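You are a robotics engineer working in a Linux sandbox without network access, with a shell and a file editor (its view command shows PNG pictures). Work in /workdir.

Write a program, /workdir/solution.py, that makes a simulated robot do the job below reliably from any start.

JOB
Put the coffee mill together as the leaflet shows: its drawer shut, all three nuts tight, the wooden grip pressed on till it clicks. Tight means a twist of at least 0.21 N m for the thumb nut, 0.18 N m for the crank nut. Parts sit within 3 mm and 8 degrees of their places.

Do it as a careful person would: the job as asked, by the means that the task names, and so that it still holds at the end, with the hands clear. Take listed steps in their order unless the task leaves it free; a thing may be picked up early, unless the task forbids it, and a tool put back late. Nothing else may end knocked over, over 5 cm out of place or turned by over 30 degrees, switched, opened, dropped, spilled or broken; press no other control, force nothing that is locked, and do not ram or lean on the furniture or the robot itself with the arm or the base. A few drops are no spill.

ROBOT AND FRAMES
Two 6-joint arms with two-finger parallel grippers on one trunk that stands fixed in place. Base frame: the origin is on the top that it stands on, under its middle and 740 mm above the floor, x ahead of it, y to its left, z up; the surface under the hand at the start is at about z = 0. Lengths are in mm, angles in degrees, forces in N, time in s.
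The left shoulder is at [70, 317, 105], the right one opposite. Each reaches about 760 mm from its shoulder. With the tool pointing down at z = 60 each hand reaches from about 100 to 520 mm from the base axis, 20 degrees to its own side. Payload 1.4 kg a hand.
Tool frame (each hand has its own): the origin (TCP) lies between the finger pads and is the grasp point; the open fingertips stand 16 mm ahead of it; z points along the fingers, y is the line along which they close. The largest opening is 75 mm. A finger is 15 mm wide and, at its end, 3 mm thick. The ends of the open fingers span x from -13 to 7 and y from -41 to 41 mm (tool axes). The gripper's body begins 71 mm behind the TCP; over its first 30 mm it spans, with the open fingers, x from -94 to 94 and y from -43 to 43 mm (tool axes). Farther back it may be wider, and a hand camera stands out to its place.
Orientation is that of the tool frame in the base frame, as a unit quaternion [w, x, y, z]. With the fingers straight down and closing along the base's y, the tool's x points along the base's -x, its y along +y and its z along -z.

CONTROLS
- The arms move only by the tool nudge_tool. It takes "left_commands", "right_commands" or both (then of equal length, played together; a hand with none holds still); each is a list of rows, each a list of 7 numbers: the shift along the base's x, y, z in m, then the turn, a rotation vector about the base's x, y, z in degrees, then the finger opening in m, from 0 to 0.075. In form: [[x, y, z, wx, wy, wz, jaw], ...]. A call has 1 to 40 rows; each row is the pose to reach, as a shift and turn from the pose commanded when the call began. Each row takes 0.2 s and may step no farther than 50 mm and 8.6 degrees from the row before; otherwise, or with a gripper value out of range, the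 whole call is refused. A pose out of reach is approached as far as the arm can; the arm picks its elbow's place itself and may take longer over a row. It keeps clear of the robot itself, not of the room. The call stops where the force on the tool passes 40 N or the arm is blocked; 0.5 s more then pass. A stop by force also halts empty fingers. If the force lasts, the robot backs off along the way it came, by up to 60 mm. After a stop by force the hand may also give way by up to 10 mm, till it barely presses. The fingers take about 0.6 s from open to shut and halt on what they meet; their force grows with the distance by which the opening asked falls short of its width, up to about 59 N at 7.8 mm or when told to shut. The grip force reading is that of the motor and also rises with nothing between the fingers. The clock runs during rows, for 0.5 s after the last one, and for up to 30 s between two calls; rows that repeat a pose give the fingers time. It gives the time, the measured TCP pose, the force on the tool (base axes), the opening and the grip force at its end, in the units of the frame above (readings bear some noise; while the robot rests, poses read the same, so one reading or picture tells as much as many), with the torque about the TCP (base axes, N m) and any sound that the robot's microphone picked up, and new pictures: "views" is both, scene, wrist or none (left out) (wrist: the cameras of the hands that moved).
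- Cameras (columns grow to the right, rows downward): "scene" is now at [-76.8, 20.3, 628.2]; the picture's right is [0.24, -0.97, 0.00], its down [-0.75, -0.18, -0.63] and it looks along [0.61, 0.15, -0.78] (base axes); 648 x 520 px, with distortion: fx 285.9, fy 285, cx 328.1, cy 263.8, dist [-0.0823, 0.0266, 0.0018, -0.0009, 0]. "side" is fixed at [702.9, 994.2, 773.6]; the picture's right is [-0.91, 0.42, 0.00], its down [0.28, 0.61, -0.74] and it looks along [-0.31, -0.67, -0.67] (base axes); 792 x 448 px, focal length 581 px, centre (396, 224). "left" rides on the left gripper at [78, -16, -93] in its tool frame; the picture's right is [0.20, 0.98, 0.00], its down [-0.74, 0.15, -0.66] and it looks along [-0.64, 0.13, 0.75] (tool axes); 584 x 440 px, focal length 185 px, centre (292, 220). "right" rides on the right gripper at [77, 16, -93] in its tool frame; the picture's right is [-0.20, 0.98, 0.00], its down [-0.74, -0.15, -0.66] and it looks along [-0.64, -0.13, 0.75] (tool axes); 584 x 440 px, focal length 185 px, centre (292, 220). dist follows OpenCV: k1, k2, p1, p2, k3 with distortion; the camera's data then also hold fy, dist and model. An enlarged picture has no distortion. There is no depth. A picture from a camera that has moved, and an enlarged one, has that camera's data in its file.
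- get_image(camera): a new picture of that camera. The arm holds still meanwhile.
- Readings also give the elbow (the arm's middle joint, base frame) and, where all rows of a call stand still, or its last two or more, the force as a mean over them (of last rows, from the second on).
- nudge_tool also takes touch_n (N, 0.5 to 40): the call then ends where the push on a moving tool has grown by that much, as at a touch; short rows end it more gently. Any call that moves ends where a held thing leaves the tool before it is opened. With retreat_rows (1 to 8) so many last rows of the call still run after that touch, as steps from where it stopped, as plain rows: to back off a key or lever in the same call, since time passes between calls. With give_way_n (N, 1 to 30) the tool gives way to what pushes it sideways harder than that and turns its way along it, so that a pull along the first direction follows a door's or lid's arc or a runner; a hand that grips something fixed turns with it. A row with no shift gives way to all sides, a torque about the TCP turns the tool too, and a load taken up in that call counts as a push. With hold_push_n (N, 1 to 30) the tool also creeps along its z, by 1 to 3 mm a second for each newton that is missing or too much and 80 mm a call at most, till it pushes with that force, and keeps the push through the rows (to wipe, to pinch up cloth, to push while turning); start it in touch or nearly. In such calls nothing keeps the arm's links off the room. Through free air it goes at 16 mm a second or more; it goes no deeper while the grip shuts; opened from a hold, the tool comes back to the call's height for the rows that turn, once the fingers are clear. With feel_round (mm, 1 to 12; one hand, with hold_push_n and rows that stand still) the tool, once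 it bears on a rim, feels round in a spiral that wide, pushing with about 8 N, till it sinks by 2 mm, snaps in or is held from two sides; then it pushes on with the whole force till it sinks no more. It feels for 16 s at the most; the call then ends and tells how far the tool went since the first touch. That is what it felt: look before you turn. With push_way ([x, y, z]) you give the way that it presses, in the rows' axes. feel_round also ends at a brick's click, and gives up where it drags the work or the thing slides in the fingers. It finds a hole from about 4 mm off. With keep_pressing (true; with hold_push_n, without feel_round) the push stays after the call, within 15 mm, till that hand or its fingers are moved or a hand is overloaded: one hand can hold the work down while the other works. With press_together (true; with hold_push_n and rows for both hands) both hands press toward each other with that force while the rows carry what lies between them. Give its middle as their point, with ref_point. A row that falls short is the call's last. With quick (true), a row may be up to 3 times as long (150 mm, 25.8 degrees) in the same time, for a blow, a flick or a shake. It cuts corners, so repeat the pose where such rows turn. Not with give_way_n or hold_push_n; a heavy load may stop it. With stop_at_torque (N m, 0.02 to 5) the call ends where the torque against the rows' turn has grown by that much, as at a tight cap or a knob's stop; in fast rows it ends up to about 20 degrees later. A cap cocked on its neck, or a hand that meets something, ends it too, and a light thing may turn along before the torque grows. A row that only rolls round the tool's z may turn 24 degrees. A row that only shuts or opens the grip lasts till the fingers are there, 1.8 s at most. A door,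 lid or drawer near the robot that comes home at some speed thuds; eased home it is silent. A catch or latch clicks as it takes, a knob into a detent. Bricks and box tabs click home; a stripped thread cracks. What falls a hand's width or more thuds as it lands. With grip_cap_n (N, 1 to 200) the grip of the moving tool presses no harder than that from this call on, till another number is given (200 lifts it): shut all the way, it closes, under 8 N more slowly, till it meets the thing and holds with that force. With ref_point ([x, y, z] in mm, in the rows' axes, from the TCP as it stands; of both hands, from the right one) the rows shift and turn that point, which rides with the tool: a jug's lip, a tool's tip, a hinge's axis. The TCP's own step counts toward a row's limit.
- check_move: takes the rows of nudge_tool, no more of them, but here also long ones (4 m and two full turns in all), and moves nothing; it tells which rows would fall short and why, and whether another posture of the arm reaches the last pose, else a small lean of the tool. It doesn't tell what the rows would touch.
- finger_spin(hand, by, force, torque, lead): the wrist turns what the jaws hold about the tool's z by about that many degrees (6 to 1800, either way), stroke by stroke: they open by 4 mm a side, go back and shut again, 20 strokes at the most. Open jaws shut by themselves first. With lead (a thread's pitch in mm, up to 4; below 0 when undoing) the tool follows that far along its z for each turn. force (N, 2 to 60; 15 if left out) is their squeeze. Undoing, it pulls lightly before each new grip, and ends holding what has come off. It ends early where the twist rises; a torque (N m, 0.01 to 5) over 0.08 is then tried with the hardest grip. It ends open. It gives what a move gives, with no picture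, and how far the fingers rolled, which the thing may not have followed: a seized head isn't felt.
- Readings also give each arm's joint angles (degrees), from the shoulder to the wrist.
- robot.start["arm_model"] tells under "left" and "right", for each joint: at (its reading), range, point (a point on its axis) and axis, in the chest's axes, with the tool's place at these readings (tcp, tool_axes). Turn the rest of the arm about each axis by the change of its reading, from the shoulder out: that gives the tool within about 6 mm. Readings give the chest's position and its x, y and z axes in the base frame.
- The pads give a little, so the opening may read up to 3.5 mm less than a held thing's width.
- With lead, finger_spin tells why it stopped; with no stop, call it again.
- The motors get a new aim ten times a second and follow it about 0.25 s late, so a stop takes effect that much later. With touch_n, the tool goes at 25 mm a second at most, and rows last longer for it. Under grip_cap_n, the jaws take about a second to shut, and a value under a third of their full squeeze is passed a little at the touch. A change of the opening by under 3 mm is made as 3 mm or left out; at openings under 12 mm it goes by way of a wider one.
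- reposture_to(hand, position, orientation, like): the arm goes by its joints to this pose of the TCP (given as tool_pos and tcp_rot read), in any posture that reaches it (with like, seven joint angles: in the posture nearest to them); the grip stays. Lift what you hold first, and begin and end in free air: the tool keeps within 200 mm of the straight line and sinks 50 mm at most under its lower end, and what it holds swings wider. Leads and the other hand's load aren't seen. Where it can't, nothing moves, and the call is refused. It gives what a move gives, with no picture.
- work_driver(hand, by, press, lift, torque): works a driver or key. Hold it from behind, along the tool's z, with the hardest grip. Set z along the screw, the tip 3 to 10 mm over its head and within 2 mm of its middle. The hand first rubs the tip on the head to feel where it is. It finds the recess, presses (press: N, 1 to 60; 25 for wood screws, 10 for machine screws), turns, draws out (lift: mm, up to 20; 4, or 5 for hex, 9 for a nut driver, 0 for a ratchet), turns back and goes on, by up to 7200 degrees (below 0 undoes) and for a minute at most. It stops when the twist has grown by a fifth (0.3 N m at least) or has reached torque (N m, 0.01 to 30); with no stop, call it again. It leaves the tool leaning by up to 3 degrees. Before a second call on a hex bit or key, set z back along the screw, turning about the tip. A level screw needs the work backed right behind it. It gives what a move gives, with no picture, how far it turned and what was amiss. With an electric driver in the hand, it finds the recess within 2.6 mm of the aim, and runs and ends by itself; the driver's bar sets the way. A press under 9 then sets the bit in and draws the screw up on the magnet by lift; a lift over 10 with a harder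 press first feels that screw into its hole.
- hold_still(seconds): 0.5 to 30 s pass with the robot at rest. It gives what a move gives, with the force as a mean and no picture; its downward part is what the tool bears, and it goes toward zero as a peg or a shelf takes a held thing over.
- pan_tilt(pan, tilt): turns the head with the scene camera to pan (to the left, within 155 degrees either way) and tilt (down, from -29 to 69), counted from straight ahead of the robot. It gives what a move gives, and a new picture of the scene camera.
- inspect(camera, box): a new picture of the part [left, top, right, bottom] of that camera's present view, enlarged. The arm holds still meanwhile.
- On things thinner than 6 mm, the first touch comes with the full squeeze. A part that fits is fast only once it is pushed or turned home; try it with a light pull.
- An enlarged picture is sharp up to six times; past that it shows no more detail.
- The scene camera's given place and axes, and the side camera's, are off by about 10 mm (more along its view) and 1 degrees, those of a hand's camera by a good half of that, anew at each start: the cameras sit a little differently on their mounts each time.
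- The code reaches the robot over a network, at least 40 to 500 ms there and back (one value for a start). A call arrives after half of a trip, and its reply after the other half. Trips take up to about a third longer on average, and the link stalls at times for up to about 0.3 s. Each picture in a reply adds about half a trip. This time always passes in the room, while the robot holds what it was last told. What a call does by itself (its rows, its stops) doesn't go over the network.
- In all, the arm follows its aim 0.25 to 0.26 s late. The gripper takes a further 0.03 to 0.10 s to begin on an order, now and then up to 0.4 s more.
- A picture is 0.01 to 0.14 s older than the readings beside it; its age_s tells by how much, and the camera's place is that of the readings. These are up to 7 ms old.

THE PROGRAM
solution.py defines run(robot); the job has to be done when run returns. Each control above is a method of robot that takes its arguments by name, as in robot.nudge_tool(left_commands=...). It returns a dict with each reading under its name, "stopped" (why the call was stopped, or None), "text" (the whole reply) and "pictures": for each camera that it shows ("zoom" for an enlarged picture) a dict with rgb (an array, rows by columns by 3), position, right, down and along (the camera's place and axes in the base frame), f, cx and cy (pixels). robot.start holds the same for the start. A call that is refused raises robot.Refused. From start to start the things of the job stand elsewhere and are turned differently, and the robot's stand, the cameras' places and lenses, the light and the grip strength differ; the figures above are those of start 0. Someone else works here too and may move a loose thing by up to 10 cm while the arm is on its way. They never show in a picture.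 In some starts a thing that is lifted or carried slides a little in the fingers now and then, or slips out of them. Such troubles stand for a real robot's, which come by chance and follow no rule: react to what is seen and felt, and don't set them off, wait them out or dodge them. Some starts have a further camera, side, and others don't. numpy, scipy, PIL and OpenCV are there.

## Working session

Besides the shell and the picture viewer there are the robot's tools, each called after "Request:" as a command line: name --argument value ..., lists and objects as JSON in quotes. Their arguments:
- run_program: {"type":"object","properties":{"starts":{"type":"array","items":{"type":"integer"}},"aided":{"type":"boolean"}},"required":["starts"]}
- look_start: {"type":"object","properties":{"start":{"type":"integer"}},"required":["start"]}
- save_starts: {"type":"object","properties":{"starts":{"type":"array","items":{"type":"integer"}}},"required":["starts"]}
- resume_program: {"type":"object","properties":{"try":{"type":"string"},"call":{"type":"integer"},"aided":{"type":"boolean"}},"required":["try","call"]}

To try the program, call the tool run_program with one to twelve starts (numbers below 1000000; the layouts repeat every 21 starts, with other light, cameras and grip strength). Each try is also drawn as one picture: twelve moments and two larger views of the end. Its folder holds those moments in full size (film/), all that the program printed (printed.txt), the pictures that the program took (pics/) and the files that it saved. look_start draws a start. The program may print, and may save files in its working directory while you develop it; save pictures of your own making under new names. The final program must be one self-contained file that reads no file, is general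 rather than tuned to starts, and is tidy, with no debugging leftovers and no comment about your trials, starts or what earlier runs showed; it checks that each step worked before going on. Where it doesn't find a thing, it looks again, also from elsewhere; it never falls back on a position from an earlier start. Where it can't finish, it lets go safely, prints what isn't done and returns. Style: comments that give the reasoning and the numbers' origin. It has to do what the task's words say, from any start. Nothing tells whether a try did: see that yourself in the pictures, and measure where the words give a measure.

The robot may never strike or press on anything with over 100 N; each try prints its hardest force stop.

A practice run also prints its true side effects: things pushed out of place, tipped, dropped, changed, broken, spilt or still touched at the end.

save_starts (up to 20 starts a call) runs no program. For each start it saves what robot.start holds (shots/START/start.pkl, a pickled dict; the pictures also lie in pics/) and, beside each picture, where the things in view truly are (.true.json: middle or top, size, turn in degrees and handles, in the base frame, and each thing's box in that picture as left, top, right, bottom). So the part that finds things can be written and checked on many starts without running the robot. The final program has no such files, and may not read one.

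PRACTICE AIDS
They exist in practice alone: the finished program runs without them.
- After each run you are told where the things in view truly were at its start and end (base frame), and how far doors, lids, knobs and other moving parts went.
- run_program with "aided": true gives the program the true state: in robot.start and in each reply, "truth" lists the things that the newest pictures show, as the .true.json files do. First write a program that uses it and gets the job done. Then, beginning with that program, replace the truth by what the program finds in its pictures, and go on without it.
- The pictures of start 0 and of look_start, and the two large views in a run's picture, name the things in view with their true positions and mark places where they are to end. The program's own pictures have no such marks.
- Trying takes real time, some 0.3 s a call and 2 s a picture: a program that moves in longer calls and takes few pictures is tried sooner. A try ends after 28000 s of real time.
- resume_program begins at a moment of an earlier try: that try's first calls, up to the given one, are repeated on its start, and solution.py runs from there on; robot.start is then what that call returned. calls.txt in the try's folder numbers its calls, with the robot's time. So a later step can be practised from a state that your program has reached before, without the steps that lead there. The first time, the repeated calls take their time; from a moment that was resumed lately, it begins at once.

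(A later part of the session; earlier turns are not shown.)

View /workdir/tmp/a.png

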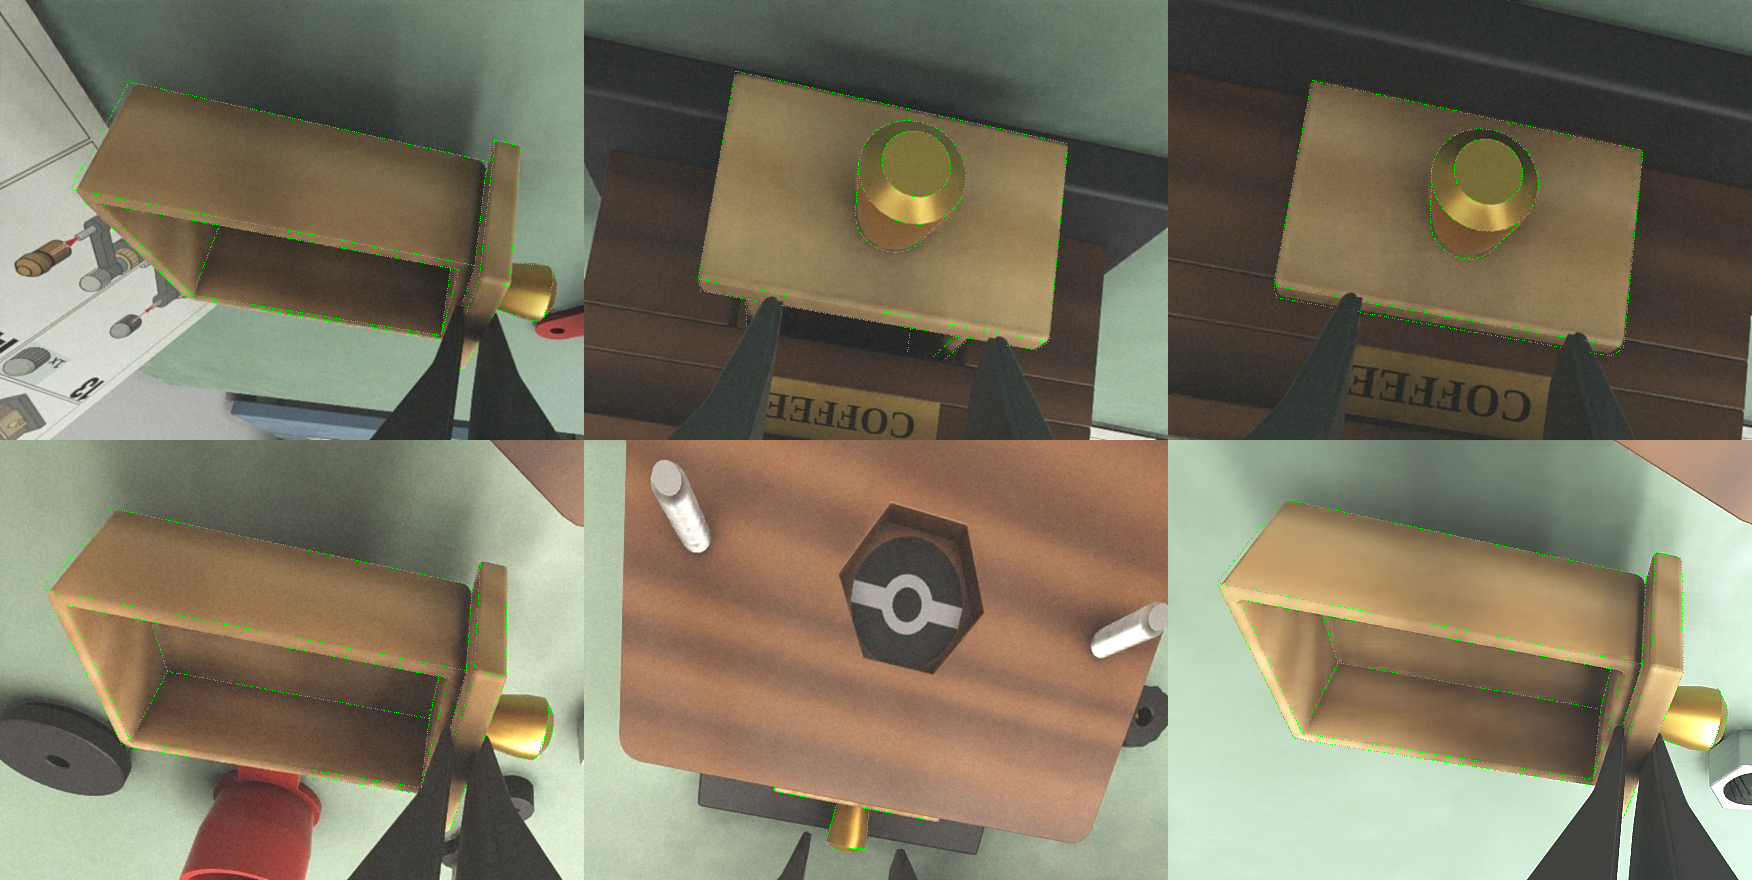

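```bash
cd /workdir && ls && wc -l src/*.py && cat mk && cat tmp/ed.py
```

```text
__pycache__
dev.py
layouts.json
mk
mont.py
pics
py
runs
shapefit.py
shots
solution.py
src
start0
sv.py
tmp
   181 src/a_geom.py
    94 src/b_mesh.py
   135 src/c_parts.py
   299 src/d_vision.py
   171 src/d_wcolour.py
   133 src/e_bearings.py
   187 src/f_room.py
   158 src/g_rig.py
   210 src/h_bench.py
   315 src/i_survey.py
   130 src/j_grasps.py
   292 src/k_plan.py
   240 src/l_hands.py
   428 src/m_mill.py
    59 src/x_basic.py
   122 src/x_dev.py
  3154 total
#!/bin/bash
cd /workdir; cat src/[a-w]_*.py src/x_dev.py "$@" > solution.py; python3 -m py_compile solution.py
def sub(p,a,b,n=1):
    p='/workdir/src/'+p+'.py'; s=open(p).read(); assert a in s,(p,a); open(p,'w').write(s.replace(a,b,n))
def cut(p,a,b,new=''):
    """replace from the start of a up to (not including) b"""
    p='/workdir/src/'+p+'.py'; s=open(p).read(); i=s.index(a); j=s.index(b,i) if b else len(s); open(p,'w').write(s[:i]+new+s[j:])
```

```bash
cd /workdir && cat src/a_geom.py src/b_mesh.py src/c_parts.py
```

```text
import itertools
import math
import time

import cv2
import numpy as np
from scipy import ndimage, optimize
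from scipy.spatial.transform import Rotation

# --------------------------------------------------------------------------------------
# Poses. A pose is a 4 x 4 matrix; lengths are in mm and angles in degrees throughout.
# --------------------------------------------------------------------------------------

X, Y, Z = np.eye(3)


def vec(*values):
    return np.array(values, float)


def unit(v):
    v = np.asarray(v, float)
    return v / (np.linalg.norm(v) + 1e-12)


def norm(v):
    return float(np.linalg.norm(v))


def wrap(angle, period=360.0):
    return (angle + period / 2) % period - period / 2


def rot(rotvec):
    """Rotation matrix of a rotation vector in degrees."""
    return cv2.Rodrigues(np.radians(np.asarray(rotvec, float)))[0]


def rotvec(R):
    return np.degrees(Rotation.from_matrix(R[:3, :3]).as_rotvec())


def rx(a):
    c, s = math.cos(math.radians(a)), math.sin(math.radians(a))
    return np.array([[1, 0, 0], [0, c, -s], [0, s, c]])


def ry(a):
    c, s = math.cos(math.radians(a)), math.sin(math.radians(a))
    return np.array([[c, 0, s], [0, 1, 0], [-s, 0, c]])


def rz(a):
    c, s = math.cos(math.radians(a)), math.sin(math.radians(a))
    return np.array([[c, -s, 0], [s, c, 0], [0, 0, 1]])


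def pose(p=(0, 0, 0), R=None):
    T = np.eye(4)
    T[:3, 3] = p
    if R is not None:
        T[:3, :3] = R
    return T


def flat(x, y, yaw=0.0, z=0.0):
    """Pose of a thing that stands upright."""
    return pose((x, y, z), rz(yaw))


def inv(T):
    return pose(-T[:3, :3].T @ T[:3, 3], T[:3, :3].T)


def apply(T, points):
    return np.asarray(points, float) @ T[:3, :3].T + T[:3, 3]


def shifted(T, shift):
    return pose(T[:3, 3] + shift, T[:3, :3])


def turned(T, turn, about):
    """T turned by a rotation vector (base axes) about a point."""
    R = rot(turn)
    return pose(about + R @ (T[:3, 3] - about), R @ T[:3, :3])


def between(A, B, share):
    turn = rotvec(B[:3, :3] @ A[:3, :3].T)
    return pose(A[:3, 3] + share * (B[:3, 3] - A[:3, 3]), rot(share * turn) @ A[:3, :3])


def apart(A, B):
    """Distance and angle between two poses."""
    return norm(A[:3, 3] - B[:3, 3]), norm(rotvec(A[:3, :3] @ B[:3, :3].T))


def heading(v):
    return math.degrees(math.atan2(v[1], v[0]))


def along(angle):
    return rz(angle)[:, 0]


def yaw_of(T):
    return heading(T[:3, 0])


def tilt_of(T):
    return math.degrees(math.acos(np.clip(T[2, 2], -1, 1)))


def tool_rot(facing, lean=0.0):
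    """Tool axes with the jaws closing level. The hand camera looks toward `facing`; a positive
    lean tips the fingers that way too (camera low), a negative one lifts the camera."""
    return rz(facing) @ ry(180 - lean)


# --------------------------------------------------------------------------------------
# Arm kinematics. The link lengths and ranges are those of robot.start["arm_model"].
# Joints, alike for both arms: azimuth, shoulder, elbow, wrist pitch, wrist yaw, roll.
# --------------------------------------------------------------------------------------

SIDES = ("left", "right")
ARM_FOOT = {"left": vec(60, 300, 105), "right": vec(60, -300, 105)}
SHOULDER_OUT, UPPER_ARM, FOREARM, WRIST = 20.0, 264.0, vec(-60, 0, 245), 74.0
HAND = vec(44, 0, 166.3)            # the TCP, from where the wrist's yaw and roll axes cross
FOREARM_LENGTH = norm(FOREARM)
FOREARM_BEND = math.degrees(math.atan2(-FOREARM[0], FOREARM[2]))
# The elbow is straight at FOREARM_BEND; it is kept 10 degrees short of that, where the arm
# could no longer follow a row outward. The rest stay 4 degrees inside their stops.
JOINT_LOW = vec(-144, -84, FOREARM_BEND + 10, -84, -80, -114)
JOINT_HIGH = vec(144, 114, 171, 85, 80, 114)


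def joints_from_reading(side, angles):
    sign = -1 if side == "left" else 1
    return vec(sign * angles[0], angles[1], angles[3], angles[4], sign * (angles[5] - 90), sign * angles[6])


def arm_points(side, q):
    """Shoulder, elbow, wrist, the wrist's crossing point, and the tool's pose."""
    R = rz(q[0])
    shoulder = ARM_FOOT[side] + R[:, 0] * SHOULDER_OUT
    elbow = shoulder + R @ ry(q[1])[:, 2] * UPPER_ARM
    wrist = elbow + R @ ry(q[1] + q[2]) @ FOREARM
    R = R @ ry(q[1] + q[2] + q[3])
    cross = wrist + R[:, 2] * WRIST
    R = R @ rx(q[4]) @ rz(q[5])
    return shoulder, elbow, wrist, cross, pose(cross + R @ HAND, R)


def forward(side, q):
    return arm_points(side, q)[4]


def solve_arm(side, T):
    """Joint angles for a tool pose, whatever their ranges; None if the arm is too short."""
    d = T[:3, 3] - T[:3, :3] @ HAND - ARM_FOOT[side]
    azimuth = heading(d)
    M = rz(-azimuth) @ T[:3, :3]
    yaw = math.asin(max(-1.0, min(1.0, -M[1, 2])))
    pitch = math.atan2(M[0, 2], M[2, 2]) % (2 * math.pi)
    roll = math.atan2(M[1, 0], M[1, 1])
    out = math.hypot(d[0], d[1]) - SHOULDER_OUT - WRIST * math.sin(pitch)
    up = d[2] - WRIST * math.cos(pitch)
    cosine = (out ** 2 + up ** 2 - UPPER_ARM ** 2 - FOREARM_LENGTH ** 2) / (2 * UPPER_ARM * FOREARM_LENGTH)
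    if abs(cosine) > 1:
        return None
    bend = math.acos(cosine)
    shoulder = math.atan2(out, up) - math.atan2(FOREARM_LENGTH * math.sin(bend), UPPER_ARM + FOREARM_LENGTH * cosine)
    shoulder, elbow = math.degrees(shoulder), math.degrees(bend) + FOREARM_BEND
    return vec(azimuth, shoulder, elbow, math.degrees(pitch) - shoulder - elbow, math.degrees(yaw), math.degrees(roll))


def slack(side, T):
    """Degrees that the tightest joint has left at this tool pose; below 0 it is out of reach."""
    q = solve_arm(side, T)
    return -99.0 if q is None else float(min((q - JOINT_LOW).min(), (JOINT_HIGH - q).min()))


# --------------------------------------------------------------------------------------
# Meshes, for drawing a thing's edges into a picture and for telling what hides what.
# --------------------------------------------------------------------------------------

class Mesh:
    """Triangles, each with the name of its paint, and the edges between them."""

    def __init__(self, points, faces, paints, edges=None):
        self.points, self.faces, self.paints = np.asarray(points, float), np.asarray(faces), np.asarray(paints)
        a, b, c = self.points[self.faces].transpose(1, 0, 2)
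        normals = np.cross(b - a, c - a)
        self.areas = np.linalg.norm(normals, axis=1) / 2
        self.normals = normals / (2 * self.areas[:, None] + 1e-12)
        self.edges = self._find_edges() if edges is None else edges      # two ends, two faces
        left, right = self.edges[:, 2], self.edges[:, 3]
        # A bend of over 28 degrees, or a change of paint, shows as a line from any side.
        self.creased = (((self.normals[left] * self.normals[right]).sum(1) < 0.88)
                        | (self.paints[left] != self.paints[right]))

    def _find_edges(self):
        owner = {}
        for k, (a, b, c) in enumerate(self.faces.tolist()):
            owner.update({(a, b): k, (b, c): k, (c, a): k})
        return np.array([(a, b, k, owner[b, a]) for (a, b), k in owner.items() if a < b and (b, a) in owner])

    def __add__(self, other):
        n, m = len(self.points), len(self.faces)
        return Mesh(np.vstack([self.points, other.points]), np.vstack([self.faces, other.faces + n]),
                    np.concatenate([self.paints, other.paints]), np.vstack([self.edges, other.edges + (n, n, m, m)]))

    def at(self, T):
        return Mesh(apply(T, self.points), self.faces, self.paints, self.edges)


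def join(meshes):
    return sum(meshes[1:], meshes[0])


def loft(loops, paint, hollow=False):
    """Skin over anticlockwise loops of equally many points, from the bottom up. A hollow body's
    loops go up outside and down inside; any other gets a cap at each end."""
    loops = np.asarray(loops, float)
    count, n = loops.shape[:2]
    paints = [paint] * (count + 1) if isinstance(paint, str) else list(paint)
    i, j = np.arange(n), (np.arange(n) + 1) % n
    points, faces, colours = list(loops.reshape(-1, 3)), [], []
    for k in range(count if hollow else count - 1):
        low, high = k * n, (k + 1) % count * n
        faces += [np.c_[low + i, low + j, high + j], np.c_[low + i, high + j, high + i]]
        colours += [paints[k]] * (2 * n)
    if not hollow:
        points += [loops[0].mean(0), loops[-1].mean(0)]
        top = (count - 1) * n
        faces += [np.c_[j, i, np.full(n, count * n)], np.c_[top + i, top + j, np.full(n, count * n + 1)]]
        colours += [paints[0]] * n + [paints[count - 2]] * n
    return Mesh(points, np.vstack(faces), colours)


def level(outline, z):
    return np.c_[outline, np.full(len(outline), float(z))]


def circle(radius, n=36):
    a = np.arange(n) * 2 * np.pi / n
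    # The corners stand out by as much as the sides fall short, so the mean radius is true.
    return np.c_[np.cos(a), np.sin(a)] * radius * (1 + (np.pi / n) ** 2 / 3)


def polygon(flats, sides, n=36, first=0.0):
    """A regular polygon, given across its flats, drawn with n points; a corner lies at `first`."""
    a = np.radians(first) + np.arange(n) * 2 * np.pi / n
    off = (a - np.radians(first)) % (2 * np.pi / sides) - np.pi / sides
    return np.c_[np.cos(a), np.sin(a)] * (flats / 2 / np.cos(off))[:, None]


def rounded(width, depth, radius, per_corner=5):
    corners = ((1, 1), (-1, 1), (-1, -1), (1, -1))
    return np.array([vec(sx * (width / 2 - radius), sy * (depth / 2 - radius)) + radius * along(90 * k + a)[:2]
                     for k, (sx, sy) in enumerate(corners) for a in np.linspace(0, 90, per_corner)])


def lathe(profile, paint, hollow=True, n=36):
    """A turned part from (radius, height) pairs."""
    return loft([level(circle(r, n), z) for r, z in profile], paint, hollow)


def prism(outline, low, high, paint):
    return loft([level(outline, low), level(outline, high)], paint)


def cuboid(x0, x1, y0, y1, z0, z1, paint):
    return prism(np.array([(x0, y0), (x1, y0), (x1, y1), (x0, y1)], float), z0, z1, paint)


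# --------------------------------------------------------------------------------------
# The mill's parts. Sizes were measured by fitting these meshes to enlarged pictures.
# A part's frame lies at the bottom of its bore, z up. For keeping clear of it, a part is a
# few upright blocks: (x, y, half length, half width, rounding, bottom, top).
# --------------------------------------------------------------------------------------

CASE_TOP, HEX_FLOOR, STUD_OUT, STUD_TOP = 89.0, 81.0, 60.0, 109.0
SPINDLE_FOOT, SPINDLE_LENGTH, SQUARE_TOP = 65.0, 141.0, 128.0
SPINDLE_IN_BLOCK, CRANK_THROW = 10.0, 70.0


def post(radius, low, high, x=0.0, y=0.0):
    return x, y, 0, 0, radius, low, high


def slab(x0, x1, y0, y1, low, high, rounding=0.0):
    return (x0 + x1) / 2, (y0 + y1) / 2, (x1 - x0) / 2 - rounding, (y1 - y0) / 2 - rounding, rounding, low, high


def ring(radius, height, paint):
    """Its edges are chamfered, so they show 0.65 mm inside its true height."""
    return lathe([(radius, 0.65), (radius, height - 0.65), (4.8, height - 0.65), (4.8, 0.65)], paint)


def stadium(x0, x1, radius):
    return np.array([vec(x, 0) + radius * along(a + turn)[:2] for x, turn in ((x1, 0), (x0, 180))
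                     for a in np.linspace(-90, 90, 13)])


def case_mesh():
    plate = rounded(156, 120, 6)
    recess = polygon(37.1, 6, 6)[[0, 1, 1, 1, 1, 2, 2, 2, 2, 3, 3, 4, 4, 4, 4, 5, 5, 5, 5, 0]] + plate * 1e-5
    stud = lathe([(3.9, CASE_TOP), (3.9, STUD_TOP - 1), (2.9, STUD_TOP)], "steel", False, 24)
    return join([cuboid(-75.5, 75.5, -79.7, 63.7, 0, 14, "plinth"),
                 cuboid(-65.8, -30.3, -54.9, 54.9, 14, 54, "walnut"), cuboid(30.3, 65.8, -54.9, 54.9, 14, 54, "walnut"),
                 cuboid(-30.3, 30.3, 45, 54.9, 14, 54, "walnut"),
                 cuboid(-65.8, 65.8, -54.9, 54.9, 54, 79, "walnut"), cuboid(-25, 25, -55.4, -54.9, 64.8, 75.3, "label"),
                 loft([level(plate, 81.2), level(plate, CASE_TOP), level(recess, CASE_TOP), level(recess, 79)], "walnut", True),
                 lathe([(7.9, 81), (7.9, 81.2), (4.25, 81.2), (4.25, 81)], "steel"),
                 stud.at(flat(STUD_OUT, 0)), stud.at(flat(-STUD_OUT, 0))])


def drawer_mesh():
    outer = np.array([(-26, 0), (26, 0), (26, 96), (-26, 96)], float)
    inner = np.array([(-22.3, 3.7), (22.3, 3.7), (22.3, 92.3), (-22.3, 92.3)])
    knob = lathe([(5.5, 0), (8.9, 18.5), (5.9, 22.5)], "brass", False, 24)
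    return join([loft([level(outer, 0), level(outer, 35.5), level(inner, 35.5), level(inner, 3)], "beech"),
                 cuboid(-35, 35, -7, 0, 0, 44, "beech"), knob.at(pose((0, -7, 23), rx(90)))])


def hopper_mesh():
    cup = lathe([(28.9, 0), (28.9, 5.2), (25.1, 5.2), (28.1, 22), (29, 58.3), (25.5, 58.3), (23.5, 20), (20, 0)], "red")
    lug = prism(stadium(20, STUD_OUT, 14.9), 0, 5.2, "red") + lathe([(4.9, 5.2), (4.9, 5.21)], "red", False).at(flat(STUD_OUT, 0))
    return join([cup, lug, lug.at(flat(0, 0, 180))])


def crank_mesh():
    hub = circle(11.9, 32)
    hole = polygon(7.2, 4, 32, 45)[np.arange(32) - 4]
    pin = lathe([(10.9, 0), (10.9, 10), (4, 10), (4, 28)], ["iron", "iron", "steel"], False)
    return join([loft([level(hub, 0), level(hub, 13.6), level(hole, 13.6), level(hole, 0)], "iron", True),
                 cuboid(9.6, CRANK_THROW - 8.4, -7, 7, 0, 10, "iron"), pin.at(flat(CRANK_THROW, 0))])


def spindle_mesh():
    return join([lathe([(4, 0), (4, 14), (8, 14), (8, 18)], "steel", False, 24),
                 prism(polygon(6, 4, 4, 45), 18, SQUARE_TOP, "steel"),
                 lathe([(3, SQUARE_TOP), (3, SPINDLE_LENGTH - 0.8), (2.2, SPINDLE_LENGTH)], "steel", False, 24)])


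def leaflet_mesh():
    """An A3 board that leans back on a prop."""
    return cuboid(-210, 210, 0, 2, 0, 300, "paper").at(pose(R=rx(-30)))


class Kind:
    """A sort of part. `period` is the turn after which it looks the same, 0 if it is round."""

    def __init__(self, name, mesh, blocks=None, period=0):
        self.name, self.mesh, self.period = name, mesh, period
        low, high = mesh.points.min(0), mesh.points.max(0)
        self.middle, self.height = (low + high) / 2, high[2]
        self.radius = float(np.linalg.norm(mesh.points[:, :2] - self.middle[:2], axis=1).max())
        self.blocks = np.array(blocks or [post(self.radius, 0, self.height)], float)
        # Its main paint, and the area that this shows from above and a little aside.
        facing = np.maximum(mesh.normals @ unit((0.3, -0.3, 1)), 0) * mesh.areas * (mesh.paints != "mirror")
        self.paint_area, self.paint = max((facing[mesh.paints == paint].sum(), str(paint)) for paint in set(mesh.paints))
        self.stances = [np.eye(4)]


CASE = Kind("mill case", case_mesh(), [slab(-76, 76, -80, 64, 0, 14), slab(-66, 66, -55, 55, 14, 81),
                                       slab(-78, 78, -60, 60, 81, CASE_TOP, 6),
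                                       post(4, CASE_TOP, STUD_TOP, STUD_OUT), post(4, CASE_TOP, STUD_TOP, -STUD_OUT)], 360)
LEAFLET = Kind("leaflet", leaflet_mesh(), [slab(-215, 215, 14 * k - 3, 200, 0, 27 * (k + 1)) for k in range(10)], 360)
BLOCK = Kind("spindle's block", prism(rounded(60.2, 60.2, 2, 3), 0, 25.5, "beech"), [slab(-30, 30, -30, 30, 0, 26)], 90)
DRAWER = Kind("drawer", drawer_mesh(), [slab(-26, -22, 0, 96, 0, 36), slab(22, 26, 0, 96, 0, 36), slab(-26, 26, 92, 96, 0, 36),
                                        slab(-26, 26, 0, 96, 0, 4), slab(-35, 35, -7, 0, 0, 44), slab(-9, 9, -30, -7, 14, 32)], 360)
BURR = Kind("outer burr", loft([level(polygon(35.4, 6), 0), level(polygon(35.4, 6), 21), level(circle(13.9), 21),
                                level(circle(14.1), 0)], ["mirror", "steel", "mirror", "steel"], True), period=60)
SPINDLE = Kind("spindle", spindle_mesh(), [post(8, 14, 18), post(4, 0, SQUARE_TOP), post(3, SQUARE_TOP, SPINDLE_LENGTH)], 90)
WASHER = Kind("thrust washer", ring(9.5, 8, "bronze"))
CONE = Kind("cone burr", lathe([(11.9, 0), (11.8, 9), (8, 22), (4.65, 22), (4.65, 0)], ["mirror", "mirror", "steel", "mirror", "steel"]))
SLEEVE = Kind("sleeve", ring(9, 27, "white"))
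HOPPER = Kind("hopper", hopper_mesh(), [post(29, 0, 58.5), slab(-75, 75, -15, 15, 0, 5.2, 15)], 180)
THUMB_NUT = Kind("thumb nut", lathe([(8, 0), (8, 4.8), (14.4, 4.8), (14.4, 13.8), (4.4, 13.8), (4.4, 0)], ["brass"] + ["black"] * 5))
COVER = Kind("hopper cover", lathe([(23.7, 0), (23.7, 7), (29, 7), (29, 16), (4.8, 16), (4.8, 0)], "black"))
GRIND_RING = Kind("grind ring", ring(18.5, 12, "brass"))
LOCK_RING = Kind("lock ring", ring(13, 8, "blue"))
CRANK = Kind("crank arm", crank_mesh(), [post(12, 0, 14), slab(0, CRANK_THROW, -7, 7, 0, 10),
                                         post(11, 0, 10, CRANK_THROW), post(4, 10, 28, CRANK_THROW)], 360)
CRANK_NUT = Kind("crank nut", lathe([(13.7, 0.5), (13.7, 13), (13, 14.3), (10.2, 17.3), (7, 19.1), (2, 20)], ["mirror"] + ["steel"] * 4, False))
GRIP = Kind("wooden grip", lathe([(4, 10), (4.5, 0), (12, 0), (12, 20.1), (13.9, 26), (12.9, 33), (6.8, 38)], ["black"] + ["beech"] * 2 + ["oak"] * 3, False))
GRIP.stances = [pose((0, 0, 12), ry(85.5))]

# --------------------------------------------------------------------------------------
# The hand, in the tool frame. A finger is a plate that widens and thickens toward its root.
# Its sections were fitted to the hand camera's pictures: z; the front edge's x at the inner and
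# outer face; the back edge's x; how far the inner face stands back; the thickness.
# --------------------------------------------------------------------------------------

FINGER = np.array([(-60, 11.8, 7.2, -88, 3.5, 26), (-50, 11.8, 7.2, -63.8, 2.95, 21.7), (-28, 11.9, 7.4, -44, 1.75, 12.5),
                   (-11.9, 8, 5.7, -29.7, 0.75, 7.55), (2.4, 10.5, 5.7, -17.3, 0.1, 5), (15.3, 5.4, 5.4, -5.5, 0.1, 2.85)])
FINGER_TIP = vec(0, 0, 15.3)


def finger_mesh(gap):
    """Both fingers at an opening. They are matt black, so only their outline shows."""
    loops = np.array([[(inner, back_off, z), (outer, thick, z), (back, back_off + 3.1 - 0.1 * z, z), (back, back_off, z)]
                      for z, inner, outer, back, back_off, thick in FINGER])
    one = loft(loops + (0, gap / 2, 0), "black")
    both = one + Mesh(one.points * (1, -1, 1), one.faces[:, ::-1], one.paints)
    both.creased[:] = False
    return both
```

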